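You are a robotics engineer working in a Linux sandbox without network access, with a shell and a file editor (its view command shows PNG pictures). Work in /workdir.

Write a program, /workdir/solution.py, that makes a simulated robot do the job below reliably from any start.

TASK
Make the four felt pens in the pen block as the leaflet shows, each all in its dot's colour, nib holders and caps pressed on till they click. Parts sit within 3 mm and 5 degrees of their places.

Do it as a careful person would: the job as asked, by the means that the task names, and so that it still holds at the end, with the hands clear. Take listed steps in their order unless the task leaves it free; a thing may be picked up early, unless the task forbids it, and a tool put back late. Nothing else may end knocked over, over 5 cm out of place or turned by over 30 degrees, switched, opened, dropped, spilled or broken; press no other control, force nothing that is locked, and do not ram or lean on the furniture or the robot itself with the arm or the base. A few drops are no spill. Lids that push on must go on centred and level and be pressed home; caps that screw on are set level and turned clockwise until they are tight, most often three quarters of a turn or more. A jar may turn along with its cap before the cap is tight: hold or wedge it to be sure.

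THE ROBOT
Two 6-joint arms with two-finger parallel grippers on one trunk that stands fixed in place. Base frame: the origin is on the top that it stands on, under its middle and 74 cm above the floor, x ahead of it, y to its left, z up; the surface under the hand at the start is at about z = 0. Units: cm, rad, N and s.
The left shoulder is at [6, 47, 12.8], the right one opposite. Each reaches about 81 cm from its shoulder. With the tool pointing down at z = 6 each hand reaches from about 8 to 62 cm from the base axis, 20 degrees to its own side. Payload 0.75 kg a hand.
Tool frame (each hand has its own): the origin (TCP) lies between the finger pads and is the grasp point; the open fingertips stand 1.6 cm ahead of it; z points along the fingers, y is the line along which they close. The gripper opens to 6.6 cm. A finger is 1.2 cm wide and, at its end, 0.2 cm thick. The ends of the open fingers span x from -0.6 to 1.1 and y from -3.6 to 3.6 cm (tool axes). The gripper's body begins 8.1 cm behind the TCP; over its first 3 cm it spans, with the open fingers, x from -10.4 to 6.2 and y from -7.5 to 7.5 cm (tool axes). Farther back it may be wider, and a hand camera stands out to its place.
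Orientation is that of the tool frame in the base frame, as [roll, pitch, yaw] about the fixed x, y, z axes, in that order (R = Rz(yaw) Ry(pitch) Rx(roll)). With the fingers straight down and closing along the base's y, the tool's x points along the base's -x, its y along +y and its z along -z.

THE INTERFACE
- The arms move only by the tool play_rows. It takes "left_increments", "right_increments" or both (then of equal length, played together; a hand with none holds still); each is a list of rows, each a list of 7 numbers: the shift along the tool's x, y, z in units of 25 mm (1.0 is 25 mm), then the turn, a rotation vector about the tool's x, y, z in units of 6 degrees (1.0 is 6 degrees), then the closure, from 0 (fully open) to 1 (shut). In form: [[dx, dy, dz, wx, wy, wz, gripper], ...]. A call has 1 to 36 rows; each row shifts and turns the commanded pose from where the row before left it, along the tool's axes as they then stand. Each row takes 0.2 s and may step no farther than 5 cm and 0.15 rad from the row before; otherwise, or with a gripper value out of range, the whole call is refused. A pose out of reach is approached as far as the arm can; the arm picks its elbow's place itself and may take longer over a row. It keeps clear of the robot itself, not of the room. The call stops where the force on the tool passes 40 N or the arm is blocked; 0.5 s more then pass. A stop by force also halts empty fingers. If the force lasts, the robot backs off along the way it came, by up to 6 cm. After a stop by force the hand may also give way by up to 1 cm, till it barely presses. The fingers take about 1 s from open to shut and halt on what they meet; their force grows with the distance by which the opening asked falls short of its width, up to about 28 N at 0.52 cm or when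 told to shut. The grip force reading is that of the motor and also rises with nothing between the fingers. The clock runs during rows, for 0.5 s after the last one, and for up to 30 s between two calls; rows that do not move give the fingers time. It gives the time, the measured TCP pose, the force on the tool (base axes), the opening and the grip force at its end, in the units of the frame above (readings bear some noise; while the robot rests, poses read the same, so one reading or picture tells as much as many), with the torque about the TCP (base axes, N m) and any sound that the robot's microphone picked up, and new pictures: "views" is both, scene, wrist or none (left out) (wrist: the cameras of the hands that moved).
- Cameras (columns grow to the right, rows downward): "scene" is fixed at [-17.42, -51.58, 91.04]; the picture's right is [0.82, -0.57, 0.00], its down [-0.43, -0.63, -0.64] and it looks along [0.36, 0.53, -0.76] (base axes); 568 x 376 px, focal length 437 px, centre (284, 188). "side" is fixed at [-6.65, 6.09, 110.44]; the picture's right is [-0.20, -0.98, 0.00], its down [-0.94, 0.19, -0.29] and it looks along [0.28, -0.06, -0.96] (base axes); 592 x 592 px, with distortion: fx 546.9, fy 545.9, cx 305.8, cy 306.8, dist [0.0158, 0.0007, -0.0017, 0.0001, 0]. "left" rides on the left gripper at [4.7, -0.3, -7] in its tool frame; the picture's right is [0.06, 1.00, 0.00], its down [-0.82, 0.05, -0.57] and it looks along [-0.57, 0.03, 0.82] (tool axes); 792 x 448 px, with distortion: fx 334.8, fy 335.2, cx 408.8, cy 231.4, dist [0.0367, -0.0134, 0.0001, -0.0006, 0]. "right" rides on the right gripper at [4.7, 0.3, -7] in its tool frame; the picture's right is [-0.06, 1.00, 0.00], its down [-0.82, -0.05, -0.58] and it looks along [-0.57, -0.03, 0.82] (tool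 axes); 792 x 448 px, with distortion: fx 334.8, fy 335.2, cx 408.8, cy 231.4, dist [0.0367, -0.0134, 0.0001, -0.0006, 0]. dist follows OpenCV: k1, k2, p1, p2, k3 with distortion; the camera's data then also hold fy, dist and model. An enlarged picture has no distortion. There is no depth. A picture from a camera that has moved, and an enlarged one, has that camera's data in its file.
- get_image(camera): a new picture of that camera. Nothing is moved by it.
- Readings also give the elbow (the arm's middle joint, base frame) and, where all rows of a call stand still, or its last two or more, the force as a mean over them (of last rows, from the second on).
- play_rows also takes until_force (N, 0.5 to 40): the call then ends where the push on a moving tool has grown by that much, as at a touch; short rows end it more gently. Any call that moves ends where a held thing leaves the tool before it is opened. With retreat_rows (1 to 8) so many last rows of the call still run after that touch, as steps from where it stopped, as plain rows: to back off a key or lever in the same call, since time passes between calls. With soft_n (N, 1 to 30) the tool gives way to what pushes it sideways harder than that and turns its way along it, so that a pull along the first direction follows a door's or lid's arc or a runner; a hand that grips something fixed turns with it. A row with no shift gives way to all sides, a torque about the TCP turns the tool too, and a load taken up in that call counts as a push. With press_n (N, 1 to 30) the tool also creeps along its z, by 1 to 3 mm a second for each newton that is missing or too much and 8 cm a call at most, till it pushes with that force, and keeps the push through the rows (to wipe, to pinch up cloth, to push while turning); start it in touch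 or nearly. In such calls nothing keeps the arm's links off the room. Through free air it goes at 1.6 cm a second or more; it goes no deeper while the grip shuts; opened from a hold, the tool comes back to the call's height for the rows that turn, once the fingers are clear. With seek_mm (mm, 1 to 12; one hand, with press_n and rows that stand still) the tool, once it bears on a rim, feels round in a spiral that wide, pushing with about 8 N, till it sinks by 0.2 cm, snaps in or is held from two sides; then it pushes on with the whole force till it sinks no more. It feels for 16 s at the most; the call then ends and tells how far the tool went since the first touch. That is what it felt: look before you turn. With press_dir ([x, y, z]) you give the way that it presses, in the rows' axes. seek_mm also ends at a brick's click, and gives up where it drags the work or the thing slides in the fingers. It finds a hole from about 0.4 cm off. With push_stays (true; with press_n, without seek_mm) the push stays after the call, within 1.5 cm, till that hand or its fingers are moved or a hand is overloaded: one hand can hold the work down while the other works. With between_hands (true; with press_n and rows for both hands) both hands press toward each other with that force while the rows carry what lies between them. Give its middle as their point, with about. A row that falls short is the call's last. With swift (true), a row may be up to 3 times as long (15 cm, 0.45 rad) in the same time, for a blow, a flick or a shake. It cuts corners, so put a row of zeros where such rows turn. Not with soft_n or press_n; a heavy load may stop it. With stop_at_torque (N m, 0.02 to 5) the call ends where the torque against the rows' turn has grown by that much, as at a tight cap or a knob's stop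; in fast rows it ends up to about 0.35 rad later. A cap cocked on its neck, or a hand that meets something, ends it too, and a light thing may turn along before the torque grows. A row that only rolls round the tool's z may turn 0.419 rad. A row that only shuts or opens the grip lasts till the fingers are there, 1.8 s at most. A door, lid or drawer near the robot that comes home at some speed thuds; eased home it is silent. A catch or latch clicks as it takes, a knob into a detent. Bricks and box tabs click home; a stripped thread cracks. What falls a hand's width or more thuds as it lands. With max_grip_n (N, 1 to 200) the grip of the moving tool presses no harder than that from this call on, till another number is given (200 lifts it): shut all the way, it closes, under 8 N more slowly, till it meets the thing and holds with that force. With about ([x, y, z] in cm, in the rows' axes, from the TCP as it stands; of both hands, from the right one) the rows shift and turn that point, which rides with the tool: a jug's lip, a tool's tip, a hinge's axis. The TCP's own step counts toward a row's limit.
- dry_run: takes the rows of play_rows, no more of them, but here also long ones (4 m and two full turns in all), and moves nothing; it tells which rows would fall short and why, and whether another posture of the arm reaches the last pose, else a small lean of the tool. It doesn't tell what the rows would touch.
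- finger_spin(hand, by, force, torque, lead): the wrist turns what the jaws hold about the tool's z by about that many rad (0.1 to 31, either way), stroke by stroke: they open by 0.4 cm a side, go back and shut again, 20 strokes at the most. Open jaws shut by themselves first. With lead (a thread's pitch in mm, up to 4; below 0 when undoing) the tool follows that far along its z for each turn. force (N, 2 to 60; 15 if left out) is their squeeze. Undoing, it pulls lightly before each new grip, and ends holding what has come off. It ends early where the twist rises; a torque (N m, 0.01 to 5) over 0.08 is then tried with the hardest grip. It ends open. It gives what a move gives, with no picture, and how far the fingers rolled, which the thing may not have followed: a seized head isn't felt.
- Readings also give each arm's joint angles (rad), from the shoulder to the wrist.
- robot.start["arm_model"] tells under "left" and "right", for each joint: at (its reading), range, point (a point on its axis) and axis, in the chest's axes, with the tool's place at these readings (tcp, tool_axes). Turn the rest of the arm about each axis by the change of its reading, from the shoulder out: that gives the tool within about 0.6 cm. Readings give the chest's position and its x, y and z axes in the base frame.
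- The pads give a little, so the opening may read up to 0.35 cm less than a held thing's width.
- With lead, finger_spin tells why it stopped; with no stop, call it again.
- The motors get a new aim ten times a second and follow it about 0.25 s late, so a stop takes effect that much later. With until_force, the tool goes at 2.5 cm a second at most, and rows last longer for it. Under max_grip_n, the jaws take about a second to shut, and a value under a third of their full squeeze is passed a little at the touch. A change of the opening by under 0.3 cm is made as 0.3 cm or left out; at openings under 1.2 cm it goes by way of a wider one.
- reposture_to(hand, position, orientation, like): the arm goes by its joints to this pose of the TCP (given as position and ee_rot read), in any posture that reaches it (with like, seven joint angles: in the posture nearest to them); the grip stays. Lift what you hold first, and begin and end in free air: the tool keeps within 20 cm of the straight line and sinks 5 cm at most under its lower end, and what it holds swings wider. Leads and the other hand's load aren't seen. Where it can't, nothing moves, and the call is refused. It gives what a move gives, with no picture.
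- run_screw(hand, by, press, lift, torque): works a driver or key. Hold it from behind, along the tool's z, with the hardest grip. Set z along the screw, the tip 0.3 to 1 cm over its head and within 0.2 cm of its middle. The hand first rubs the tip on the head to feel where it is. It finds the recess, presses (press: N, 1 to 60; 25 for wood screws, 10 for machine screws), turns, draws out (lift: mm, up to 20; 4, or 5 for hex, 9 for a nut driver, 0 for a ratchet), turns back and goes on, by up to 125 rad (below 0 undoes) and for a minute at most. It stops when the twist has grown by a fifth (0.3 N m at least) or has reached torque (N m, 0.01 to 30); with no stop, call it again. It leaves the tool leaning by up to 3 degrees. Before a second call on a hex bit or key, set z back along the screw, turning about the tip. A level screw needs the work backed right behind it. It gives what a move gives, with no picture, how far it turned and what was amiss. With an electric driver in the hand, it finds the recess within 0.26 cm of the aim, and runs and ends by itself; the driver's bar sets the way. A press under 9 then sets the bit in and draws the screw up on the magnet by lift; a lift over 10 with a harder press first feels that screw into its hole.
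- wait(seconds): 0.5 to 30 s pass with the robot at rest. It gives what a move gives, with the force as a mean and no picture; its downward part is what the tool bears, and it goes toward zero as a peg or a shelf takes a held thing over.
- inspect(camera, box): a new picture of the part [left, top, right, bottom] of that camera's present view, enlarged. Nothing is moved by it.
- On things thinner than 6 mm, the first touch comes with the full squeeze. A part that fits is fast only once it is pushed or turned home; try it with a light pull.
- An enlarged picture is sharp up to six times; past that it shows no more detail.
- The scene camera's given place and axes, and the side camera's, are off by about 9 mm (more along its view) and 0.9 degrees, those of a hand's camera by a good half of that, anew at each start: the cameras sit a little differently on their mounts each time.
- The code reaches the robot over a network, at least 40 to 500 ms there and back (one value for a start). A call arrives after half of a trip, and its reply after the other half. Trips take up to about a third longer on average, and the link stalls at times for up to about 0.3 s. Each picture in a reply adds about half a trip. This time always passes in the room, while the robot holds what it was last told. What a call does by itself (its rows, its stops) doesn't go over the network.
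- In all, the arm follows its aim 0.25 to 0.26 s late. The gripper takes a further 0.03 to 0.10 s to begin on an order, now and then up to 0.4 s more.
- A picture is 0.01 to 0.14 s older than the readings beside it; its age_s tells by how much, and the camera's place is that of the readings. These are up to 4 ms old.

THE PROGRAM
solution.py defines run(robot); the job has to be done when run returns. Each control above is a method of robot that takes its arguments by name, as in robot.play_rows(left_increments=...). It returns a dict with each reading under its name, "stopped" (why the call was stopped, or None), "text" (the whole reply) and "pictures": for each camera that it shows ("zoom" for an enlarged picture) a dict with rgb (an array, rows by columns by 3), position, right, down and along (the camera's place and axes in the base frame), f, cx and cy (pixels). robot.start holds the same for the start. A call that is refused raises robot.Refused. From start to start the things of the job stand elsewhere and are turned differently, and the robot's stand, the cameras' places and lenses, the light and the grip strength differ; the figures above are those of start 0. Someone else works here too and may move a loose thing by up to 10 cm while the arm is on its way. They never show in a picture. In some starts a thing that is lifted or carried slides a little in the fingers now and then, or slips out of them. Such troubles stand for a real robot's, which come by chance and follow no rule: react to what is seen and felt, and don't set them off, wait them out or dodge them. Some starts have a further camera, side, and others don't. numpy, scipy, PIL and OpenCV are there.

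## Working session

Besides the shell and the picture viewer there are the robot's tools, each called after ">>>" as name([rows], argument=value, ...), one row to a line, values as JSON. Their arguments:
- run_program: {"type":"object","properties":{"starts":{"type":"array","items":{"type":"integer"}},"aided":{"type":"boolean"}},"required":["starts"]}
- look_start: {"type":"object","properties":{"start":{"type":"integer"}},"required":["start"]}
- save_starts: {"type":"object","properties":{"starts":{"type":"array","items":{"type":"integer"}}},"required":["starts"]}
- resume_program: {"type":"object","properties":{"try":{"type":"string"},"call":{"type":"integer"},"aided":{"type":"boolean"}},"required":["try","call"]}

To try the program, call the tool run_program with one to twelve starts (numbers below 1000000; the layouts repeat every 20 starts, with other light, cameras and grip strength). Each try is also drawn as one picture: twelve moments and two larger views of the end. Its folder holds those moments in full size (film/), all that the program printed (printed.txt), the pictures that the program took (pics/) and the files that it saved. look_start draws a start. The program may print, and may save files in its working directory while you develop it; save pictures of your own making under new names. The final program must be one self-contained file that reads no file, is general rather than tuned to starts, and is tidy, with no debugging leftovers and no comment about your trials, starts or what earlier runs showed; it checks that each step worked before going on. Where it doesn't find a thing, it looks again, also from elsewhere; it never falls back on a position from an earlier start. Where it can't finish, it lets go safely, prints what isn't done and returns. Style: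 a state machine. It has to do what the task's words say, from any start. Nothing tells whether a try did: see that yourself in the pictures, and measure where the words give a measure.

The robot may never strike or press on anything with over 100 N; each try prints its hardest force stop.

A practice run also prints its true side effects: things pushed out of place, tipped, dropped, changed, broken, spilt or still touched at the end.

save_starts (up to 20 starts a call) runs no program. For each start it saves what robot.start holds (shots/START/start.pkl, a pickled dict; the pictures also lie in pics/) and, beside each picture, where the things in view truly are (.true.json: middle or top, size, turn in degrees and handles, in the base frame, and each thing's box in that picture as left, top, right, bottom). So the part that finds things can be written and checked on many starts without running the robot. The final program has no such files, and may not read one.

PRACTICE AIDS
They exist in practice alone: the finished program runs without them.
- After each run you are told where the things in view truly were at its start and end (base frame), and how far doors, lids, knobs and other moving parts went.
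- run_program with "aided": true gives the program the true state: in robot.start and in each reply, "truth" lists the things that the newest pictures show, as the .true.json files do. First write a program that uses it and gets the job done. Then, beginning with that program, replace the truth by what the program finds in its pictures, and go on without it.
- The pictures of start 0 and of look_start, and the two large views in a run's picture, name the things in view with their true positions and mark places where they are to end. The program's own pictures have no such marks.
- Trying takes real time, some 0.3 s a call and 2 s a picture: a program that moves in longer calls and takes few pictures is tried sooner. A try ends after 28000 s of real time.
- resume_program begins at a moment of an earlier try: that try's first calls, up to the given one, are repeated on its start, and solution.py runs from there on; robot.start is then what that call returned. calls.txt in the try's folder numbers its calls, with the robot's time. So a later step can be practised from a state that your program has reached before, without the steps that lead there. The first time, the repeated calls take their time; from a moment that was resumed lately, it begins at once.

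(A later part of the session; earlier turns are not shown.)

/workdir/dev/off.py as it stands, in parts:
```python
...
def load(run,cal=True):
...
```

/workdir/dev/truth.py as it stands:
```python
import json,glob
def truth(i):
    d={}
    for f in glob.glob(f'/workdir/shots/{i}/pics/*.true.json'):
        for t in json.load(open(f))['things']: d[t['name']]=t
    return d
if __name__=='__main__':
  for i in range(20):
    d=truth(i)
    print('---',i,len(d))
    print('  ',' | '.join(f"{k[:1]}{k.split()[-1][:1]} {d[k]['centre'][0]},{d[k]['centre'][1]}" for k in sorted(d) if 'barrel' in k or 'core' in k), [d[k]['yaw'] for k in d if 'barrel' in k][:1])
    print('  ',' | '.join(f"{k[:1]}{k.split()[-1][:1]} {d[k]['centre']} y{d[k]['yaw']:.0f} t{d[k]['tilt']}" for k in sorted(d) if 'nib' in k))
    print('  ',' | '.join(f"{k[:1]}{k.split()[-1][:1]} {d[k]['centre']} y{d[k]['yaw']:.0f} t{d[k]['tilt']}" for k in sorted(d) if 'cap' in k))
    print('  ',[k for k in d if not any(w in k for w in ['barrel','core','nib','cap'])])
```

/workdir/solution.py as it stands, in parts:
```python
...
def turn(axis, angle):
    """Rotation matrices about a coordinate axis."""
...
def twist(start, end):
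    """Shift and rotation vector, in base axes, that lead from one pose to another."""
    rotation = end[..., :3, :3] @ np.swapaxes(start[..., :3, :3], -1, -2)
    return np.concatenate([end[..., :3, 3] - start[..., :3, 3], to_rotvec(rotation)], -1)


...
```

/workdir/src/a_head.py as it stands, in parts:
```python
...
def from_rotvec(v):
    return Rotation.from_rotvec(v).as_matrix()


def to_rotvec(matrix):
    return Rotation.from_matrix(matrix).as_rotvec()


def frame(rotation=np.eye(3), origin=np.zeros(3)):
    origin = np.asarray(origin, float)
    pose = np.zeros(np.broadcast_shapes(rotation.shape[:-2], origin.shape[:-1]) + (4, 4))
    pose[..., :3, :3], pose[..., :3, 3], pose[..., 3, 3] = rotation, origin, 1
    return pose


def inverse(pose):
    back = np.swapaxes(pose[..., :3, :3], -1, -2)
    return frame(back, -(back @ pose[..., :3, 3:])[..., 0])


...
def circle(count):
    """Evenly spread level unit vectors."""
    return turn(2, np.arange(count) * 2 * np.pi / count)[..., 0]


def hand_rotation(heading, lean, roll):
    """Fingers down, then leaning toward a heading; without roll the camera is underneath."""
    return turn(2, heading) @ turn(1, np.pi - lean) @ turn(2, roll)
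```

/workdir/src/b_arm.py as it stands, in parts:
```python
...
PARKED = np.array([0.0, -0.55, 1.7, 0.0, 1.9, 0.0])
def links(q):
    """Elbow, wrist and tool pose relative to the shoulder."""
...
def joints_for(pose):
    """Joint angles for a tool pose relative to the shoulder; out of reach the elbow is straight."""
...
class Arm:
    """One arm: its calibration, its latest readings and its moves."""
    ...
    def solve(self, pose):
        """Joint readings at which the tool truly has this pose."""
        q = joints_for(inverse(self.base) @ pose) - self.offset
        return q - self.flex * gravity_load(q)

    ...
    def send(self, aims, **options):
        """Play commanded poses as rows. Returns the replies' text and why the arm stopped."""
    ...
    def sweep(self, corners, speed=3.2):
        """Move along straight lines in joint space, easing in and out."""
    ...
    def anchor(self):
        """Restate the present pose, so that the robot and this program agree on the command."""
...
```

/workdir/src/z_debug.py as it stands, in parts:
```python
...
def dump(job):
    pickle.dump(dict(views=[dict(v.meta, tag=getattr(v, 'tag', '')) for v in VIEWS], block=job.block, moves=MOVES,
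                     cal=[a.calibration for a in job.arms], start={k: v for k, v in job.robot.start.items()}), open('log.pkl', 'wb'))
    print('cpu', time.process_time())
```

```bash
cd /workdir; cat src/c_view.py
```

```text
# ---------------------------------------------------------------- pictures

def camera_pose(picture):
    axes = np.array([picture["right"], picture["down"], picture["along"]]).T
    return frame(from_rotvec(to_rotvec(axes)), picture["position"])


def chroma(rgb):
    """Log ratios red / green and green / blue, which shading leaves nearly unchanged."""
    logs = np.log(rgb + 8.0)
    return logs[..., 0] - logs[..., 1], logs[..., 1] - logs[..., 2]


def tint(rgb, colour):
    """How strongly pixels show a pen colour; above 1 they count as that colour."""
    a, b = chroma(rgb)
    if colour == "red":
        return (a - 0.5 * np.maximum(b, 0)) / 0.35
    if colour == "yellow":
        return (b - 1.2 * np.abs(a - 0.05)) / 0.5
    if colour == "green":
        return np.minimum(-a, 2 * b) / 0.33
    return (-b - 0.3 * np.maximum(a, 0)) / 0.4


def woody(rgb):
    a, b = chroma(rgb)
    return (a > -0.03) & (a < 0.5) & (b > 0.1) & (b < 0.75) & (rgb[..., 0] > 70)


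def sample(image, pixels):
    """Interpolated values of an image; zero outside it."""
    flat = pixels.reshape(-1, 2).astype(np.float32)
    padded = np.pad(flat, ((0, -len(flat) % 256), (0, 0))).reshape(-1, 256, 2)
    values = cv2.remap(image, padded, None, cv2.INTER_LINEAR)
    return values.reshape(padded.size // 2, -1)[:len(flat)].reshape(pixels.shape[:-1]
                                                                    + image.shape[2:])


def blobs(mask, least):
    """Middle, pixel count and box of each connected patch of a mask."""
    _, _, stats, middles = cv2.connectedComponentsWithStats(mask.astype(np.uint8))
    return [(middle, row[4], row[:4]) for middle, row in zip(middles[1:], stats[1:])
            if row[4] >= least]


def finger_slice(z, opening):
    """Corners of the cross-section of the finger on the +y side."""
    back = TIP - z
    low, high = -0.55 - 0.365 * min(back, 6.9), 0.55 + 0.23 * min(back, 5.3) + 0.9 * (back > 6)
    inner, outer = opening / 2 + 0.085 * back, opening / 2 + min(0.15 + 0.44 * back, 2.7)
    return np.array([[x, y, z] for x in (low, high) for y in (inner, outer)])


class View:
    """An undistorted picture from a hand camera, with the arm's state when it was taken."""

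    def __init__(self, arm, picture):
        self.arm, self.q, self.opening = arm, arm.q, arm.opening
        self.rgb = cv2.GaussianBlur(picture["rgb"].astype(np.float32), (0, 0), 0.7)
        self.f = picture["f"]
        self.centre = np.array([picture["cx"], picture["cy"]]) - 0.5
        self.masks = {}
        self.update()
        self.clear = np.zeros(self.rgb.shape[:2], np.uint8)
        self.clear[2:-2, 2:-2] = 1
        finger = np.vstack([finger_slice(z, self.opening) for z in (TIP, -3.7, -5.3)])
        for side in (1, -1):
            corners = self.project(apply(self.tool, finger * [1, side, 1]))
            cv2.fillConvexPoly(self.clear, cv2.convexHull(np.int32(corners)), 0)

    def update(self):
        """Place the picture by the arm's present calibration."""
        self.tool = self.arm.pose(self.q)
        self.pose = self.tool @ self.arm.mount
        self.eye = self.pose[:3, 3]

    def project(self, points, pose=None):
        pose = self.pose if pose is None else pose
        local = (points - pose[:3, 3]) @ pose[:3, :3]
        return self.centre + self.f * local[..., :2] / np.maximum(local[..., 2:], 0.3)

    def ray(self, pixels):
        slopes = (np.asarray(pixels) - self.centre) / self.f
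        return slopes @ self.pose[:3, :2].T + self.pose[:3, 2]

    def ground(self, pixels, height):
        """Where the rays through pixels meet a level plane."""
        rays = self.ray(pixels)
        return self.eye + rays * (height - self.eye[2]) / np.minimum(rays[..., 2:], -1e-3)

    def scale(self, point):
        """Pixels per cm near a point."""
        return self.f / max((point - self.eye) @ self.pose[:3, 2], 1.0)

    def shows(self, points):
        return sample(self.clear, self.project(points)) > 0

    def mask(self, colour):
        if colour not in self.masks:
            level = np.clip(tint(self.rgb, colour) * 1.5 - 1, 0, 1) * (self.rgb.max(2) > 22)
            self.masks[colour] = level.astype(np.float32)
        return self.masks[colour]

    def edges(self, pixels, normals, reach, colour=None):
        """Offset along each normal to the likeliest edge, and how trustworthy it is.

        With a colour, only edges that have it on the inner side alone are taken.
        """
        step = max(0.5, reach / 16)
        along = np.arange(-int(reach / step) - 8, int(reach / step) + 9) * step
        spots = pixels[:, None] + along[:, None] * normals[:, None]
        profile = sample(self.rgb, spots)
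        slope = length(profile[:, 10:-6] - profile[:, 6:-10])
        merit = slope / (slope + 40)
        if colour:
            shade = sample(self.mask(colour), spots)
            merit *= np.maximum(shade[:, 2:-14], shade[:, 5:-11]) * (1 - shade[:, 14:-2])
        clear = sample(self.clear, spots)
        merit *= (clear[:, :-16] > 0) & (clear[:, 16:] > 0)
        along = along[8:-8]
        rows = np.arange(len(pixels))[:, None]
        best = np.argmax(merit * np.exp(-0.5 * (along / reach) ** 2), 1)[:, None]
        near = np.clip(best + np.arange(-3, 4), 0, len(along) - 1)
        peak = slope[rows, near]
        peak = np.maximum(peak - 0.7 * peak.max(1, keepdims=True), 0) + 1e-9
        return (peak * along[near]).sum(1) / peak.sum(1), merit[rows, best][:, 0]


# ---------------------------------------------------------------- calibration

# Joint offsets, flex of shoulder and elbow, shift and turn of the camera on its mount.
CALIBRATION_DOUBT = np.r_[[0.04] * 6, [1e-3] * 2, [0.5] * 3, [0.012] * 3]
ROW = HOLE_PITCH * np.array([1.5, 0.5, -0.5, -1.5])
BLOCK_MARKS = np.array([[x, y, 0] for x in (-DOT_OFFSET, 0) for y in ROW])


def block_pose(values):
    return frame(turn(2, values[3]), values[:3])


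def find_dots(view):
    """The block's dots from left to right: their colours, and indices and pixels of those seen."""
    def on_wood(place):
        around = sample(view.rgb, view.project(place + 1.15 * circle(12)))
        return np.mean(woody(around) | (around.min(1) > 225))

    spots = []
    for colour in COLOURS:
        for middle, area, _ in blobs((tint(view.rgb, colour) > 0.7) & (view.clear > 0), 25):
            place, right, below = view.ground(middle + np.eye(3, 2, -1), BLOCK_TOP)
            size = area * length(np.cross(right - place, below - place)) / (np.pi * DOT_RADIUS**2)
            if 0.5 < size < 1.7 and on_wood(place) > 0.7:
                spots.append((colour, middle, place))
    spots.sort(key=lambda spot: -spot[2][1])
    best, found = 0, None
    for count in (3, 4):
        for group, indices in itertools.product(itertools.combinations(spots, count),
                                                itertools.combinations(range(4), count)):
            colours, pixels, places = zip(*group)
            step, first = np.polyfit(indices, places, 1)
            row = first + np.arange(4)[:, None] * step
            crooked = length(row[list(indices)] - places).max()
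            if len(set(colours)) < count or crooked > 0.5 or abs(length(step) - HOLE_PITCH) > 0.9:
                continue
            merit = count + min(on_wood(place) for place in row) - crooked
            if merit > best and (count == 4 or indices[2] - indices[0] == 3 or merit > 3.4):
                missing, = set(COLOURS) - set(colours) or {None}
                order = [dict(zip(indices, colours)).get(i, missing) for i in range(4)]
                best, found = merit, (order, list(indices), np.array(pixels))
    return found


def trace_marks(view, block):
    """Exact pixels of the block's dots and holes, from their outlines: indices and pixels."""
    found = {}
    for index, middle in enumerate(apply(block, BLOCK_MARKS)):
        ring = view.project(middle + (DOT_RADIUS if index < 4 else HOLE_RADIUS) * circle(48))
        normals = unit(np.roll(ring, 1, 0) - np.roll(ring, -1, 0)) @ [[0, 1], [-1, 0]]
        design = np.c_[normals, np.ones(len(ring))]
        shift = np.zeros(3)
        for reach in (0.45, 0.25, 0.12):
            pixels = ring + (design @ shift)[:, None] * normals
            offsets, merit = view.edges(pixels, normals, reach * view.scale(middle))
            weight = (merit > 0.25) * 1.0
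            shift += robust_solve(design, offsets, weight, np.diag([0.1, 0.1, 1]),
                                  2 * reach)[0]
        if np.mean(weight * (np.abs(offsets) < 0.8)) > 0.75:
            found[index] = view.project(middle) + shift[:2]
    return list(found), np.array(list(found.values()))


def robust_solve(design, misfit, weight, prior, spread, pull=0.0):
    """Linear fit that discounts outliers, under a prior; also gives its information matrix."""
    step = np.zeros(design.shape[1])
    for loose in (4, 2, 1, 1):
        trust = weight / (1 + ((misfit - design @ step) / (loose * spread)) ** 2)
        information = design.T @ (design * trust[:, None]) + prior
        step = np.linalg.solve(information, design.T @ (trust * misfit) + pull)
    return step, information


def fingertip_corners(opening):
    return np.array([[0.55, side * (opening / 2 + 0.05), TIP] for side in (-1, 1)])


def find_fingertips(view):
    """Slopes of the rays to the near corners of both fingertips."""
    dark = cv2.morphologyEx(np.uint8(view.rgb.max(2) < 62), cv2.MORPH_OPEN, np.ones((2, 2)))
    _, labels = cv2.connectedComponents(dark)
    corners = []
    for side in (-1, 1):
        inside = finger_slice(-1.5, view.opening).mean(0) * [1, side, 1]
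        column, row = np.int32(view.project(apply(view.tool, inside)))
        rows, columns = np.nonzero(labels == labels[row, column])
        outmost = np.argmax(-side * 0.7 * columns - rows)
        corners.append([columns[outmost], rows[outmost]])
    return (np.array(corners) - view.centre) / view.f


def adjust(sightings, block, noise):
    """Fit the arms' calibration and the block's place to sightings: (view, indices, pixels)."""
    arms = list({view.arm.name: view.arm for view, _, _ in sightings}.values())
    tips = {arm: np.median([find_fingertips(view) for view, _, _ in sightings
                            if view.arm is arm], 0) for arm in arms}

    def seen(view, indices, q, values):
        marks = apply(block_pose(values), BLOCK_MARKS[indices])
        return view.project(marks, view.arm.pose(q) @ view.arm.mount).ravel()

    whiteners = []
    for view, indices, _ in sightings:
        wobble = np.array([seen(view, indices, view.q + 6e-4 * nudge, block)
                           - seen(view, indices, view.q, block) for nudge in np.eye(6)])
        covariance = wobble.T @ wobble + noise**2 * np.eye(2 * len(indices))
        whiteners.append(np.linalg.inv(np.linalg.cholesky(covariance)))

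    def misfit(values):
        terms = [[(values[2] - BLOCK_TOP) / 0.5]]
        for arm, own in zip(arms, np.split(values[4:], len(arms))):
            arm.calibrate(own)
            corners = apply(inverse(arm.mount), fingertip_corners(FULL_OPENING))
            terms += [own / CALIBRATION_DOUBT,
                      (corners[:, :2] / corners[:, 2:] - tips[arm]).ravel() / 5e-3]
        for (view, indices, pixels), whitener in zip(sightings, whiteners):
            terms.append(whitener @ (seen(view, indices, view.q, values) - np.ravel(pixels)))
        return np.concatenate(terms)

    start = np.concatenate([block] + [arm.calibration for arm in arms])
    scale = np.concatenate([[1, 1, 1, 0.05]] + [CALIBRATION_DOUBT] * len(arms))
    values = least_squares(misfit, start, x_scale=scale).x
    values = least_squares(misfit, values, x_scale=scale, loss="soft_l1", f_scale=2,
                           max_nfev=10).x
    error = np.median(np.abs(misfit(values)))
    for view, _, _ in sightings:
        view.update()
    return values[:4], error
```

```bash
cd /workdir; cat src/e_world.py src/f_job0.py src/z_debug.py dev/off.py dev/mk.sh
```

```text
# ---------------------------------------------------------------- clearance and paths

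def filled(low, high, radius=0.9):
    """Spheres (x, y, z, radius) that fill a box."""
    inset = 0.6 * radius
    axes = [np.linspace(a + inset, b - inset, int((b - a - 2 * inset) / (1.6 * radius)) + 2)
            for a, b in zip(low, high)]
    return np.pad(np.stack(grid(*axes), 1), ((0, 0), (0, 1)), constant_values=radius)


HAND_BODY = np.vstack([
    filled([-2.2, -7.6, -10.1], [1.9, 7.6, -7.4]),
    filled([-3.9, -2.6, -13.5], [3.0, 2.6, -8.9], 1.6),
    filled([-11.5, -2.4, -14.0], [-6.2, 2.4, -10.1], 1.2),
    [[-5.2, 0, -12.4, 2.0], [5.1, 0, -8.25, 1.35], [3.0, 0, -8.6, 0.9]],
    [[0, 0, z, 3.6] for z in (-15.0, -17.5, -20.0)]])


def hand_spheres(opening, load=None):
    """The hand, and what it holds, as spheres in the tool frame."""
    spheres = [HAND_BODY] if load is None else [HAND_BODY, load]
    for z in (TIP, 1.1, 0.5, -0.3, -1.2, -2.3, -3.7, -5.3, -6.5):
        corners = finger_slice(z, opening)
        points = np.vstack([corners, (corners[:2] + corners[2:]) / 2])
        spheres += [np.c_[points * [1, side, 1], np.full(6, 0.04 * (TIP - z))] for side in (1, -1)]
    return np.vstack(spheres)


class Box:
    def __init__(self, pose, low, high):
        self.pose = pose @ frame(origin=np.add(low, high) / 2)
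        self.half = np.subtract(high, low) / 2

    def distance(self, points):
        beyond = np.abs((points - self.pose[:3, 3]) @ self.pose[:3, :3]) - self.half
        return length(np.maximum(beyond, 0)) + np.minimum(beyond.max(-1), 0)


class Rod:
    def __init__(self, foot, axis, height, radius):
        self.foot, self.axis, self.height, self.radius = np.array(foot), axis, height, radius

    def distance(self, points):
        away = points - self.foot
        along = away @ self.axis
        across = np.sqrt(np.maximum((away * away).sum(-1) - along**2, 0)) - self.radius
        along = np.abs(along - self.height / 2) - self.height / 2
        return (np.hypot(np.maximum(along, 0), np.maximum(across, 0))
                + np.minimum(np.maximum(along, across), 0))


def clearance(obstacles, poses, spheres, enough=6.0):
    """Smallest gap between the spheres and the obstacles, for each pose, up to a cap."""
    points = apply(poses, spheres[:, :3])
    gap = np.full(len(poses), enough)
    reach = (length(spheres[:, :3] - [0, 0, -8]) + spheres[:, 3]).max()
    middles = apply(poses, [0, 0, -8.0])
    for obstacle in obstacles:
        near = obstacle.distance(middles) - reach < gap
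        if near.any():
            gap[near] = np.minimum(gap[near],
                                   (obstacle.distance(points[near]) - spheres[:, 3]).min(1))
    return gap


def find_path(arm, goal, obstacles, spheres):
    """Corners of a clear path in joint space, as short and plain as possible."""
    ends = clearance(obstacles, arm.pose(np.array([arm.q, goal])), spheres)

    def clear(corners):
        path = polyline([arm.q] + corners, 0.025)
        poses = arm.pose(path)
        gone = np.r_[0, np.cumsum(np.abs(np.diff(path, axis=0)).max(1))]
        needed = np.minimum(ends[0] + 4 * gone, ends[1] + 4 * (gone[-1] - gone))
        needed = np.minimum(needed, 3.0) - 0.15
        return (clearance(obstacles, poses, spheres, 3.0) >= needed).all()

    def raised(q, angle):
        return q - np.array([0, min(angle, q[1] - JOINT_LOW[1]), 0, 0, 0, 0])

    detours = [[]] + [[raised(arm.q, a), raised(goal, b)]
                      for a, b in sorted(itertools.product((0, 0.12, 0.25, 0.5), repeat=2),
                                         key=sum)[1:]]
    for a, b in itertools.product((0.1, 0.3), repeat=2):
        folded = [np.r_[q[0], PARKED[1:3], q[3:]] for q in (arm.q, goal)]
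        detours.append([raised(arm.q, a), *folded, raised(goal, b)])
    for detour in detours:
        if clear(detour + [goal]):
            return detour + [goal]
    return None


def viewpoints(arm, target, distance, obstacles, spheres, rolls=(0, np.pi), gap=3.0):
    """Reachable joint readings that show a point from a distance, and their lines of sight."""
    rotations = hand_rotation(*grid(np.arange(24) * np.pi / 12, np.radians([0, 15, 30, 45, 60]),
                                    rolls))
    sight = apply(arm.mount, distance * unit(np.array([0, -0.17, 1])))
    poses = frame(rotations, target - rotations @ sight)
    q = arm.solve(poses)
    good = arm.room(q) > 0.03
    q, poses = q[good], poses[good]
    good = clearance(obstacles, poses, spheres, gap) >= gap
    return q[good], unit(target - apply(poses[good], arm.mount[:3, 3]))


class Job:
    def __init__(self, robot):
        self.robot = robot
        self.left, self.right = self.arms = [Arm(robot, "left"), Arm(robot, "right")]
        self.block = None
        self.views = []

    def obstacles(self, arm):
        things = [Box(frame(), [-50, -150, -9], [150, 150, 0]), Rod([0, 0, 0], UP, 90, 4.5), Rod([0, 0, 0], UP, 12, 6.5)]
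        for other in self.arms:
            things.append(Rod(other.base[:3, 3] * [1, 1, 0], UP, 3, 10.5))
            things.append(Rod(other.base[:3, 3] * [1, 1, 0], UP, 18, 8))
        things.append(Box(frame(turn(1, 0.35), [41, 0, 0]), [0, -60, -5], [20, 60, 35]))
        y = 0 if self.block is None else self.block[1]
        things.append(Box(frame(), [15, y+14, 0], [41, y+50, 11]))
        things.append(Box(frame(), [8, -80, 0], [41, y+15, 5]))
        return things

    def travel(self, arm, goal):
        path = find_path(arm, goal, self.obstacles(arm), hand_spheres(arm.opening))
        if path is None:
            raise Setback("no clear path")
        arm.sweep(path)

    def look_at(self, arm, target, distance, sight):
        q, lines = viewpoints(arm, np.array(target, float), distance, self.obstacles(arm), hand_spheres(arm.opening))
        cost = np.arccos(np.clip(lines @ unit(np.array(sight, float)), -1, 1)) + 0.06 * np.abs(q - arm.q).sum(1)+0.05*np.abs(q[:,3])
        self.travel(arm, q[np.argmin(cost)])
        view = arm.look()
        view.tag = 'survey'
        self.views.append(view)
        return view

    def run(self):
        for arm in self.arms:
            arm.sweep([np.r_[arm.q[0], PARKED[1:3], arm.q[3:]], PARKED])
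            arm.anchor()
            arm.lag = Lag()
        view = self.look_at(self.left, [30, -2, 4], 37, [0.4, -0.3, -1])
        colours, indices, pixels = find_dots(view) or find_dots(self.look_at(self.left, [30, 4, 4], 36, [0.5, -0.1, -1]))
        view = self.views[-1]
        along, middle = np.polyfit(ROW[indices], view.ground(pixels, BLOCK_TOP), 1)
        yaw = np.arctan2(-along[0], along[1])
        self.block = np.r_[middle + turn(2, yaw)[:, 0] * DOT_OFFSET, yaw]
        sightings = [(view, indices, pixels)]
        print(colours, self.block)
        for arm in self.arms:
            target = apply(block_pose(self.block), [-1.2, 0, 0])
            q, lines = viewpoints(arm, target, 25, self.obstacles(arm), hand_spheres(arm.opening), np.arange(8) * np.pi / 4, 4.0)
            q = q[(lines[:, 2] < -0.7) & (np.abs(q[:, 3]) < 1.8)]
            chosen = [q[np.argmin(np.abs(q[:, 3:] - [0, 1.2, 0]).sum(1))]]
            while len(chosen) < 8:
                apart = length((q[:, None] - np.array(chosen)) * [2, 1.5, 1.5, 1, 1, 0.5]).min(1)
                chosen.append(q[np.argmax(apart)])
            while chosen:
                goal = chosen.pop(np.argmin([np.abs(c - arm.q).max() for c in chosen]))
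                self.travel(arm, goal)
                view = arm.look()
                view.tag = 'cal'
                self.views.append(view)
                dots = find_dots(view)
                print(dots and dots[1], end=' ')
                if dots:
                    sightings.append((view, *dots[1:]))
            self.block, error = adjust(sightings, self.block, 1.0)
            y = self.block[1]
            if arm is self.left:
                for target, sight in [([29, y + 31, 4], [0.4, 0.2, -1]), ([29, y + 31, 4], [-0.1, -0.3, -1]), ([42, y + 10, 0], [0.5, -0.1, -1])]:
                    self.look_at(arm, target, 32, sight)
            else:
                for target, sight in [([42, y - 12, 0], [0.4, 0.1, -1]), ([20, y - 20, 0], [0, 0, -1]), ([28, y - 40, 0], [0.1, 0, -1]), ([46, y - 38, 0], [0.4, 0, -1])]:
                    self.look_at(arm, target, 36, sight)
            q, lines = viewpoints(arm, np.r_[self.block[:2], 4], 22, self.obstacles(arm), hand_spheres(arm.opening), (0,), 6.0)
            q = q[np.abs(q[:, 3]) < 0.6]
            for goal in (q[np.argmin(q[:, 2])], q[np.argmax(q[:, 2])]):
                self.travel(arm, goal)
                home = arm.pose()
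                for step in ([0, 0, -2], [0.2, 0, -2], [0.2, 0.2, -2], [0, 0.2, -2], [0, 0, -1], [0, 0.3, -1], [0, 0.3, -3]):
                    goal = shifted(home, step)
                    errors = []
                    for _ in range(3):
                        arm.glide(goal)
                        errors.append(10 * (apply(arm.pose(), [0, 0, 5]) - apply(goal, [0, 0, 5])))
                    print(arm.name, np.round(arm.q[2], 2), step, *np.round(errors, 1))
            self.travel(arm, PARKED)
        fine = [(v, *trace_marks(v, block_pose(self.block))) for v in self.views if v.tag == 'cal']
        self.block, error = adjust([s for s in fine if len(s[1]) > 3], self.block, 0.15)
        print(self.block, error, [len(s[1]) for s in fine])


def run(robot):
    job = Job(robot)
    try:
        job.run()
    finally:
        dump(job)

# ---- development aids
import pickle, time
np.set_printoptions(precision=3, suppress=True, linewidth=200)
VIEWS = []
_view_init = View.__init__
def _init(self, arm, picture):
    _view_init(self, arm, picture)
    VIEWS.append(self)
    self.meta = dict(name=arm.name, q=arm.q.copy(), opening=arm.opening, sense=arm.lag.sense.copy(),
                     picture={k: v for k, v in picture.items() if k != 'rgb'})
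View.__init__ = _init
MOVES = []
_send = Arm.send
def _send2(self, aims, **options):
    q0 = self.q
    out = _send(self, aims, **options)
    MOVES.append(dict(name=self.name, q0=q0, q=self.q, aims=joints_for(inverse(self.base) @ np.array(aims)), sense=self.lag.sense.copy(), state=self.lag.state.copy(), out=out))
    return out
Arm.send = _send2
def dump(job):
    pickle.dump(dict(views=[dict(v.meta, tag=getattr(v, 'tag', '')) for v in VIEWS], block=job.block, moves=MOVES,
                     cal=[a.calibration for a in job.arms], start={k: v for k, v in job.robot.start.items()}), open('log.pkl', 'wb'))
    print('cpu', time.process_time())
import sys,pickle,glob,cv2,numpy as np
sys.path.insert(0,'/workdir');sys.path.insert(0,'/workdir/dev')
import solution as S
from mont import mont
from truth import truth
class R0:
    def __init__(s,start): s.start=start
def load(run,cal=True):
    L=pickle.load(open(run+'/log.pkl','rb'))
    r=R0(L['start']);arms={h:S.Arm(r,h) for h in('left','right')}
    if cal:
        for a,c in zip(arms.values(),L['cal']): a.calibrate(c)
    files=sorted(glob.glob(run+'/pics/*_zoom.png'),key=lambda f:int(f.split('/')[-1].split('_')[0]));V=[]
    for m,f in zip(L['views'],files):
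        a=arms[m['name']];a.q=m['q'];a.opening=m['opening'];raw=cv2.imread(f)
        v=S.View(a,dict(m['picture'],rgb=raw[...,::-1]));v.tag=m['tag'];v.file=f;v.raw=raw;v.meta=m;V.append(v)
    return L,arms,V
#!/bin/bash
cd /workdir/src && cat "$@" > ../solution.py && python3 -m py_compile ../solution.py && wc -l ../solution.py
```

```bash
cd /workdir; cat > dev/lag1.py <<'E'
import pickle,sys,numpy as np
np.set_printoptions(precision=1,suppress=True,linewidth=220,floatmode='fixed')
L=pickle.load(open(sys.argv[1]+'/log.pkl','rb'))
M=[m for m in L['moves'] if m['name']==sys.argv[2]]
prev=None
a,b=int(sys.argv[3]),int(sys.argv[4])
def f(v): return ' '.join('%7.1f'%x for x in v)
for i,m in enumerate(M):
    aim=m['aims'][-1]
    if prev is not None and a<=i<b:
        print('%2d n%2d'%(i,len(m['aims'])),'dcmd',f(1e3*(aim-prev)),'| dq',f(1e3*(m['q']-m['q0'])),'| lag',f(1e3*(m['q']-aim)))
    prev=aim
print(len(M))
E
python3 dev/lag1.py runs/009_start0 left 13 60
```

```text
13 n30 dcmd  -213.5   458.0  -544.5     2.0    93.2  3448.9 | dq  -211.3   460.3  -541.8     5.2    87.1  3450.8 | lag     2.2     6.6    14.1     0.8    -0.6    -1.6
14 n 4 dcmd     0.0   -43.4    98.8     0.0   -80.4     0.0 | dq    -2.5   -15.2    86.3     0.8   -77.3    -0.3 | lag    -0.4    34.9     1.5     1.7     2.5    -1.9
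15 n 3 dcmd     1.9    35.1   -17.5    -4.1     7.3    -0.3 | dq     0.2     7.4    -8.2    -6.1     7.3    -0.2 | lag    -2.0     7.2    10.8    -0.3     2.5    -1.7
16 n 3 dcmd     2.3   -28.2    13.1     4.7    -3.5    -0.2 | dq     2.3     0.2     1.5     1.3    -0.9     0.9 | lag    -2.0    35.6    -0.8    -3.7     5.2    -0.7
17 n 3 dcmd     3.3    32.5   -18.2     2.9     3.8     3.6 | dq     5.6    -1.2     2.2     7.6    -8.0     5.1 | lag     0.2     1.9    19.6     0.9    -6.7     0.8
18 n 3 dcmd    -5.2     3.8    -6.2    -3.3     6.6   -13.1 | dq    -3.1     5.5    -5.3    -1.5     5.4   -12.1 | lag     2.3     3.6    20.4     2.7    -7.9     1.8
19 n 3 dcmd     4.0     0.1    -2.2    -1.6     2.6    11.0 | dq     0.2     0.6    -3.9    -0.1     4.7     5.0 | lag    -1.5     4.2    18.8     4.2    -5.8    -4.2
20 n 3 dcmd     2.4   -38.8    29.7    -1.2   -12.4     5.4 | dq    -0.0    -3.4     5.1    -2.9     2.3    -0.1 | lag    -3.9    39.5    -5.8     2.5     8.9    -9.8
21 n 3 dcmd     1.7    -4.6     7.7     2.8    -7.0     4.6 | dq     1.8    -6.8    12.7     1.2   -12.7     9.8 | lag    -3.9    37.4    -0.8     1.0     3.2    -4.6
22 n 2 dcmd     0.6    31.8   -18.9    -2.3    10.2    -6.6 | dq     1.1    -0.1     0.1     0.1     0.1    -2.6 | lag    -3.3     5.5    18.2     3.4    -6.9    -0.5
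23 n 3 dcmd    -7.4   -35.6    24.5    -0.3    -1.0    -3.7 | dq    -0.1    -8.5    11.8    -3.5     5.4    -2.2 | lag     3.9    32.7     5.5     0.2    -0.4     1.0
24 n 3 dcmd    -2.6    33.5   -20.8     3.7    -9.1    -1.0 | dq    -5.3     9.0   -15.4     1.5    -5.0    -5.0 | lag     1.2     8.1    11.0    -2.0     3.7    -3.1
25 n 3 dcmd     6.1   -32.9    21.6     1.0    -0.5     7.0 | dq     4.6   -10.4    20.4     2.2    -8.9     3.1 | lag    -0.4    30.6     9.8    -0.8    -4.7    -7.0
26 n 3 dcmd    -8.1    44.5   -74.7    -2.6    55.6    -6.5 | dq    -3.7    19.8   -69.9    -2.5    58.7     2.1 | lag     4.0     5.9    14.6    -0.7    -1.6     1.6
27 n 2 dcmd    -0.8   -30.8    17.6     3.4   -14.5    -2.9 | dq    -3.1     0.9     1.8     2.2    -6.3    -2.2 | lag     1.7    37.6    -1.3    -1.9     6.7     2.3
28 n 3 dcmd     5.7    -2.2     2.4    -2.1    -1.6    -0.8 | dq     0.8    -1.8     2.4     0.4    -1.8    -1.4 | lag    -3.2    37.9    -1.3     0.6     6.5     1.8
29 n 3 dcmd     3.8   -13.9    23.6    -0.5   -10.0     8.3 | dq     4.0   -15.9    25.2     1.0   -12.7     0.2 | lag    -3.0    35.9     0.4     2.2     3.8    -6.3
30 n 2 dcmd    -0.1    30.4   -15.0    -1.3     9.6     2.0 | dq     0.1    -0.6     1.4    -1.3    -1.4     5.0 | lag    -2.8     5.0    16.7     2.2    -7.1    -3.3
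31 n 2 dcmd     0.1     1.3    -1.8    -0.3     2.6    -7.3 | dq     0.4     1.2    -2.7    -2.3     7.1    -3.7 | lag    -2.5     4.9    15.8     0.2    -2.6     0.3
32 n 4 dcmd    -4.6   -33.0    87.4     3.1   -79.6     6.0 | dq     0.1    -6.2    78.9     0.5   -77.2     1.9 | lag     2.2    31.7     7.3    -2.5    -0.2    -3.8
33 n 2 dcmd    -0.4    32.4   -19.2     1.1    11.9    -6.1 | dq    -0.8    -0.5     1.0     1.8    -1.5    -0.3 | lag     1.8    -1.2    27.6    -1.8   -13.5     2.1
34 n 2 dcmd     5.0     2.7    -5.0    -2.6     4.4    -0.4 | dq     1.5     6.5   -11.7    -2.1    10.9    -3.0 | lag    -1.6     2.6    20.9    -1.3    -7.0    -0.5
35 n26 dcmd  -177.5  -625.7   885.7   125.6  -518.3 -3358.8 | dq  -176.0  -605.3   865.8   126.1  -504.8 -3357.2 | lag    -0.1    23.0     1.0    -0.8     6.4     1.1
36 n 4 dcmd    -0.0    39.6    46.9     5.0   -65.1    -9.9 | dq    -0.2    15.0    49.0     5.7   -66.0   -13.4 | lag    -0.4    -1.6     3.2    -0.0     5.5    -2.4
37 n 2 dcmd    -0.2     3.9   -18.0    -2.7    11.0     8.2 | dq     0.3     3.5    -0.0    -4.0     0.3     6.9 | lag     0.2    -1.9    21.2    -1.4    -5.3    -3.7
38 n 2 dcmd     0.3     0.2    -2.3     2.6     0.7    -5.3 | dq    -0.3     0.3    -2.6    -0.8     2.4     3.0 | lag    -0.4    -1.9    20.9    -4.9    -3.5     4.7
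39 n 3 dcmd     9.4     2.2    -2.4     0.8   -11.6     1.5 | dq     8.1     8.2   -11.5     1.8    -0.1    -3.4 | lag    -1.8     4.1    11.7    -3.9     8.0    -0.3
40 n 3 dcmd    -4.1   -28.0    22.5     0.5    -1.4     6.2 | dq    -0.0   -10.1    10.3    -0.2    -2.9     5.7 | lag     2.3    22.0    -0.5    -4.6     6.5    -0.8
41 n 3 dcmd    -2.2    25.3   -17.3     0.7    11.6    -5.3 | dq    -4.6     2.7    -3.6     4.3     9.7    -5.7 | lag    -0.1    -0.7    13.2    -1.0     4.6    -1.2
42 n 3 dcmd     6.3   -27.0    24.6    -3.2   -15.8     6.5 | dq     0.5    -1.6     7.4     0.2    -6.5    -0.0 | lag    -5.9    24.7    -4.1     2.4    13.8    -7.8
43 n 2 dcmd     2.9    -1.9     1.6    -3.0    -2.5     3.5 | dq     7.4    -5.0     5.2    -9.0    -8.1     8.7 | lag    -1.4    21.6    -0.5    -3.6     8.1    -2.6
44 n 2 dcmd    -6.3    24.1   -17.8     4.8    11.3    -5.6 | dq    -2.7     5.9    -5.6     3.6    10.0    -4.3 | lag     2.3     3.4    11.7    -4.8     6.9    -1.2
45 n 3 dcmd    -6.2   -26.3    19.9     2.6   -10.8    -5.7 | dq    -8.9    -6.4    10.3     6.6   -12.2    -4.4 | lag    -0.5    23.3     2.1    -0.8     5.5     0.0
46 n 3 dcmd     5.6    21.6   -17.9    -4.0    10.8    -0.7 | dq     1.8     0.0    -3.3    -3.3     7.3    -0.1 | lag    -4.3     1.7    16.7    -0.1     1.9     0.6
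47 n 2 dcmd     0.5     0.5    -1.1    -0.2    -6.4    -0.6 | dq     3.6     1.6    -5.3    -2.3     0.1     0.4 | lag    -1.2     2.7    12.6    -2.2     8.4     1.6
48 n 3 dcmd    -7.5   -26.2   -28.1    -0.8    40.0     5.7 | dq    -5.4    -2.3   -25.8    -1.3    34.6     2.0 | lag     0.9    26.6    14.8    -2.7     3.0    -2.1
49 n 3 dcmd     4.0    -2.0    -0.2     1.4    -6.9     0.1 | dq     0.1    -3.9    -2.4     2.0    -4.3     0.0 | lag    -3.0    24.6    12.5    -2.0     5.5    -2.1
50 n 3 dcmd     0.4    22.6    15.8    -2.2     7.7     0.0 | dq     0.4    -0.3     7.5     0.1     0.6    -0.2 | lag    -3.0     1.7     4.2     0.2    -1.6    -2.4
51 n 3 dcmd     3.0   -29.9     7.0    -1.3    -0.8     2.7 | dq     7.3    -6.1     1.7    -7.3     2.4    11.0 | lag     1.3    25.5    -1.1    -5.8     1.5     6.0
52 n 2 dcmd    -6.3    -0.8     2.1     4.7    -6.8    -9.1 | dq    -2.5    -4.6     6.5     0.4    -2.8    -3.5 | lag     5.0    21.6     3.2   -10.2     5.6    11.6
53 n 2 dcmd    -1.2    24.0   -15.6     3.6     6.3    -3.2 | dq    -6.1     2.5    -0.2    13.4     0.9   -17.6 | lag     0.1     0.2    18.6    -0.3     0.1    -2.8
54 n 4 dcmd     6.4    21.7    57.2    -1.1   -70.9     0.6 | dq     1.7    22.3    38.2    -1.2   -65.9     0.3 | lag    -4.6     0.7    -0.3    -0.5     5.1    -3.0
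55 n 3 dcmd     2.2     0.0     3.0    -1.2     6.2     2.0 | dq     3.3     1.3     6.1    -0.7    -0.4     2.5 | lag    -3.5     2.0     2.7     0.0    -1.6    -2.5
56 n 3 dcmd    -4.1   -22.5   -15.7    -0.5     0.8     0.1 | dq     0.0    -1.6    -2.5    -5.2     6.2     2.4 | lag     0.6    22.9    15.9    -4.7     3.9    -0.2
57 n17 dcmd  1228.9  -547.0  -209.8   -82.8   933.7   515.6 | dq  1228.5  -562.2  -210.9   -76.6   930.6   512.8 | lag     0.2     7.7    14.8     1.5     0.8    -3.0
58
```

```bash
cd /workdir; cat > src/x_lag.py <<'E'

def run(robot):
    import pickle
    arm = Arm(robot, "right")
    arm.sweep([np.r_[arm.q[0], PARKED[1:3], arm.q[3:]], PARKED])
    arm.anchor()
    goal = frame(hand_rotation(0.9, 0.8, 0), [28, -12, 20])
    q = arm.solve(goal)
    print(q)
    arm.sweep([q])
    log = []
    cmd = joints_for(inverse(arm.base) @ arm.aim)
    for j in range(6):
        span = [14, 50, 36, 16, 24, 16][j]
        for sgn, n in ((1, span), (-1, span + 6), (1, 6)):
            k = 0
            while k < n:
                step = 1 if j not in (1, 2) else 2
                k += step
                cmd = cmd + sgn * step * 1e-3 * np.eye(6)[j]
                arm.send([arm.base @ links(cmd)[2]])
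                log.append((j, cmd.copy(), arm.q.copy(), arm.reading.copy()))
    pickle.dump(log, open("lag.pkl", "wb"))
CALIBRATION_DOUBT = np.zeros(14)
def camera_pose(picture):
    axes = np.array([picture["right"], picture["down"], picture["along"]]).T
    return frame(from_rotvec(to_rotvec(axes)), picture["position"])
E
dev/mk.sh a_head.py b_arm.py x_lag.py
```

```text
383 ../solution.py
```

>>> run_program(starts=[0])

```text
start 0: the program ran to its end; ended at 298 s after 289 calls; force stops 0; side effects: none; picture: runs/010_start0/film.png
truly, at the start (base frame, cm): red pen barrel middle [30.2, 34.3, 5.3], turned -82.0 degrees; red ink core middle [22.6, 38.3, 5.7], turned -82.0 degrees; yellow pen barrel middle [28.8, 44.2, 5.3], turned -82.0 degrees; yellow ink core middle [23.9, 28.4, 5.7], turned -82.0 degrees; green pen barrel middle [30.9, 29.4, 5.3], turned -82.0 degrees; green ink core middle [21.9, 43.3, 5.7], turned -82.0 degrees; blue pen barrel middle [29.5, 39.3, 5.3], turned -82.0 degrees; blue ink core middle [23.3, 33.4, 5.7], turned -82.0 degrees; red nib holder middle [35.1, -10.6, 0.9], turned 151.0 degrees; red jumbo cap middle [15.3, -13.4, 1.1], turned 97.0 degrees; yellow nib holder middle [23.8, -22.9, 1.6], turned 100.0 degrees; yellow jumbo cap middle [32.6, -33.9, 1.8], turned 0.0 degrees; green nib holder middle [23.5, -30.5, 3.1], turned -90.0 degrees; green jumbo cap middle [30.5, -25.5, 2.8], turned -90.0 degrees; blue nib holder middle [33.6, 10.3, 0.8], turned 147.0 degrees; blue jumbo cap middle [37.6, -18.1, 1.1], turned 57.0 degrees
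truly, at the end (base frame, cm): red pen barrel middle [30.2, 34.3, 5.3], turned -82.0 degrees; red ink core middle [22.6, 38.3, 5.7], turned -82.0 degrees; yellow pen barrel middle [28.8, 44.2, 5.3], turned -82.0 degrees; yellow ink core middle [23.9, 28.4, 5.7], turned -82.0 degrees; green pen barrel middle [30.9, 29.4, 5.3], turned -82.0 degrees; green ink core middle [21.9, 43.3, 5.7], turned -82.0 degrees; blue pen barrel middle [29.5, 39.3, 5.3], turned -82.0 degrees; blue ink core middle [23.3, 33.4, 5.7], turned -82.0 degrees; red nib holder middle [35.1, -10.6, 0.9], turned 151.0 degrees; red jumbo cap middle [15.3, -13.4, 1.1], turned 97.0 degrees; yellow nib holder middle [23.8, -22.9, 1.6], turned 100.0 degrees; yellow jumbo cap middle [32.6, -33.9, 1.8], turned 0.0 degrees; green nib holder middle [23.5, -30.5, 3.1], turned -90.0 degrees; green jumbo cap middle [30.5, -25.5, 2.8], turned -90.0 degrees; blue nib holder middle [33.6, 10.3, 0.8], turned 147.0 degrees; blue jumbo cap middle [37.6, -18.1, 1.1], turned 57.0 degrees
[ 1.06780499 -0.23926702  2.12969256 -0.26632584  0.47263243  0.35576212]
```

```bash
cd /workdir; cat > dev/lag2.py <<'E'
import pickle,sys,numpy as np,cv2
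L=pickle.load(open(sys.argv[1],'rb'))
J=np.array([l[0] for l in L]);C=np.array([l[1] for l in L]);Q=np.array([l[2] for l in L])
W=1500;H=170
im=np.full((6*H,W,3),255,np.uint8)
for j in range(6):
    c=(C[:,j]-C[0,j])*1e3;q=(Q[:,j]-C[0,j])*1e3
    lo=min(c.min(),q.min())-1;hi=max(c.max(),q.max())+1
    y=lambda v:int(j*H+H-(v-lo)/(hi-lo)*H)
    for g in range(int(np.ceil(lo/5))*5,int(hi)+1,5):
        cv2.line(im,(0,y(g)),(W,y(g)),(220,220,220));cv2.putText(im,str(g),(0,y(g)),0,0.35,(0,0,0))
    for i in range(len(c)):
        x=int(20+i*(W-30)/len(c))
        cv2.circle(im,(x,y(c[i])),1,(255,0,0),-1);cv2.circle(im,(x,y(q[i])),2,(0,0,255),-1)
    cv2.line(im,(0,j*H),(W,j*H),(0,0,0))
cv2.imwrite('viz/lag.png',im)
E
python3 dev/lag2.py runs/010_start0/lag.pkl
```

```text
(no output)
```

View /workdir/viz/lag.png

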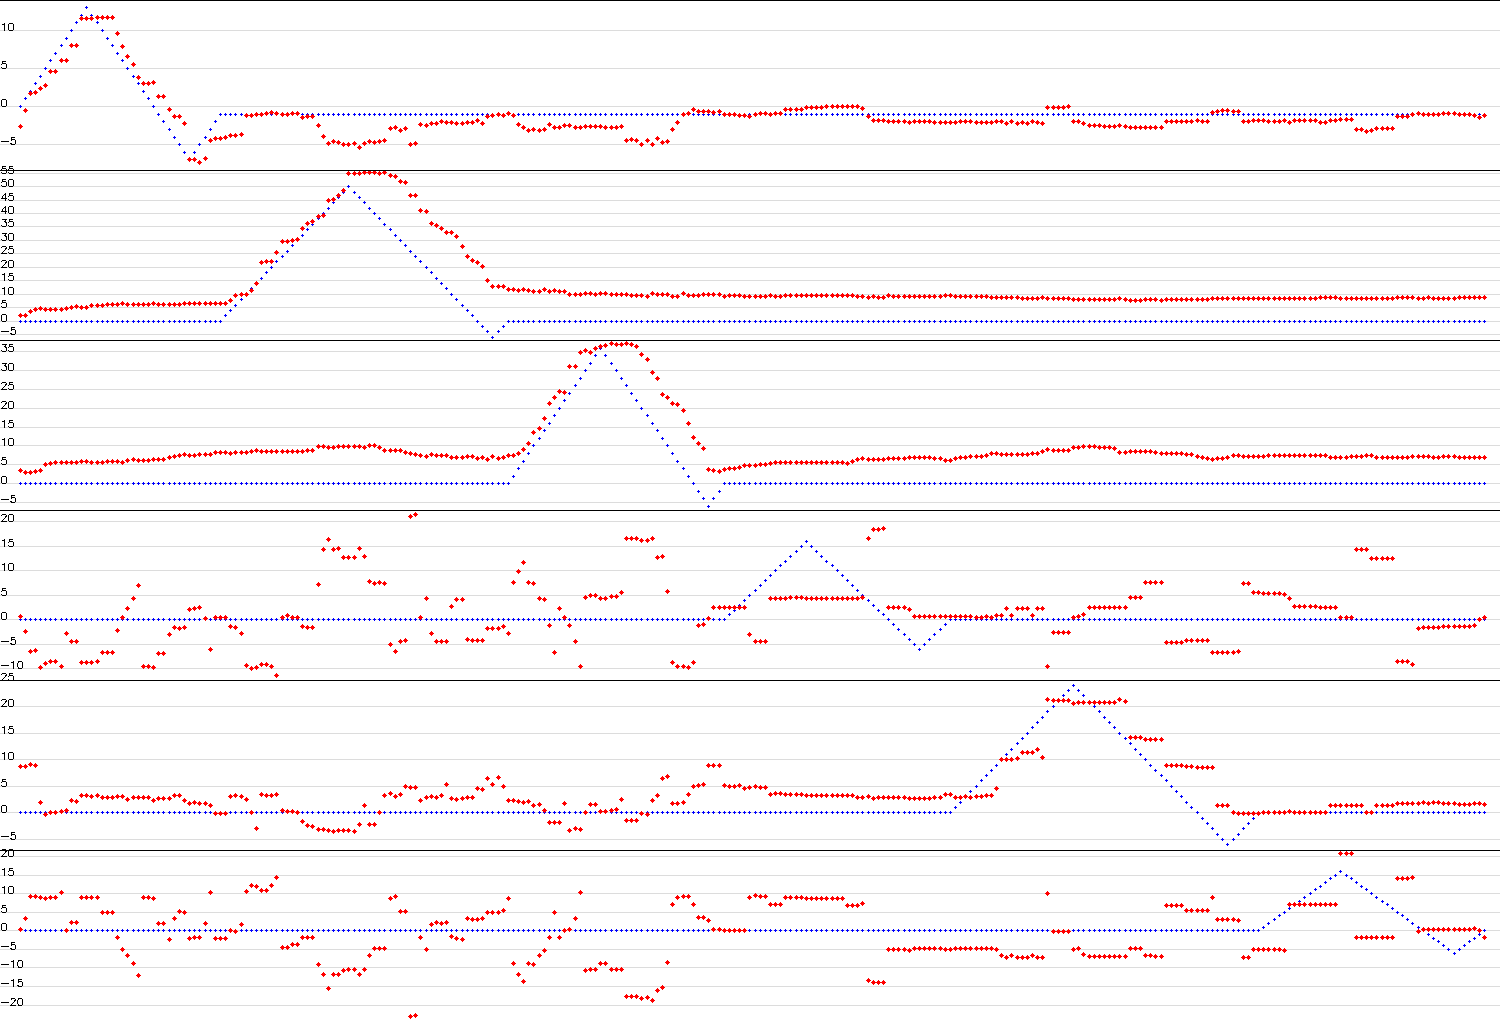

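```bash
cd /workdir; cat > dev/lag3.py <<'E'
import pickle,sys,numpy as np,cv2
sys.path.insert(0,'.')
import solution as S
L=pickle.load(open(sys.argv[1],'rb'))
J=np.array([l[0] for l in L]);C=np.array([l[1] for l in L]);Q=np.array([l[2] for l in L])
PC=S.links(C)[2];PQ=S.links(Q)[2]
E=S.twist(PC,PQ)
R=PC[0,:3,:3]
# axes: radial, tangential, up ; rotation in tool axes
w=S.turn(2,C[0,0])
E=np.c_[E[:,:3]@w*10,E[:,3:]@R*1e3]
W=1500;H=150
im=np.full((6*H,W,3),255,np.uint8)
for j in range(6):
    q=E[:,j]
    lo=q.min()-.3;hi=q.max()+.3
    y=lambda v:int(j*H+H-(v-lo)/(hi-lo)*H)
    st=1 if j<3 else 5
    for g in range(int(np.ceil(lo/st))*st,int(hi)+1,st):
        cv2.line(im,(0,y(g)),(W,y(g)),(220,220,220));cv2.putText(im,str(g),(0,y(g)),0,0.35,(0,0,0))
    for i in range(len(q)):
        x=int(20+i*(W-30)/len(q))
        cv2.circle(im,(x,y(q[i])),2,[(0,0,255),(0,150,0),(255,0,0)][J[i]%3],-1)
    cv2.line(im,(0,j*H),(W,j*H),(0,0,0))
cv2.imwrite('viz/lag.png',im)
E
python3 dev/lag3.py runs/010_start0/lag.pkl; head -20 runs/010_start0/calls.txt
```

```text
1 2.8 s play_rows
2 3.8 s reposture_to
3 7.7 s play_rows
4 8.8 s play_rows
5 9.7 s play_rows
6 10.7 s play_rows
7 11.7 s play_rows
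8 12.7 s play_rows
9 13.8 s play_rows
10 14.8 s play_rows
11 15.8 s play_rows
12 16.7 s play_rows
13 17.8 s play_rows
14 18.7 s play_rows
15 19.8 s play_rows
16 20.8 s play_rows
17 21.8 s play_rows
18 22.8 s play_rows
19 23.8 s play_rows
20 24.7 s play_rows
```

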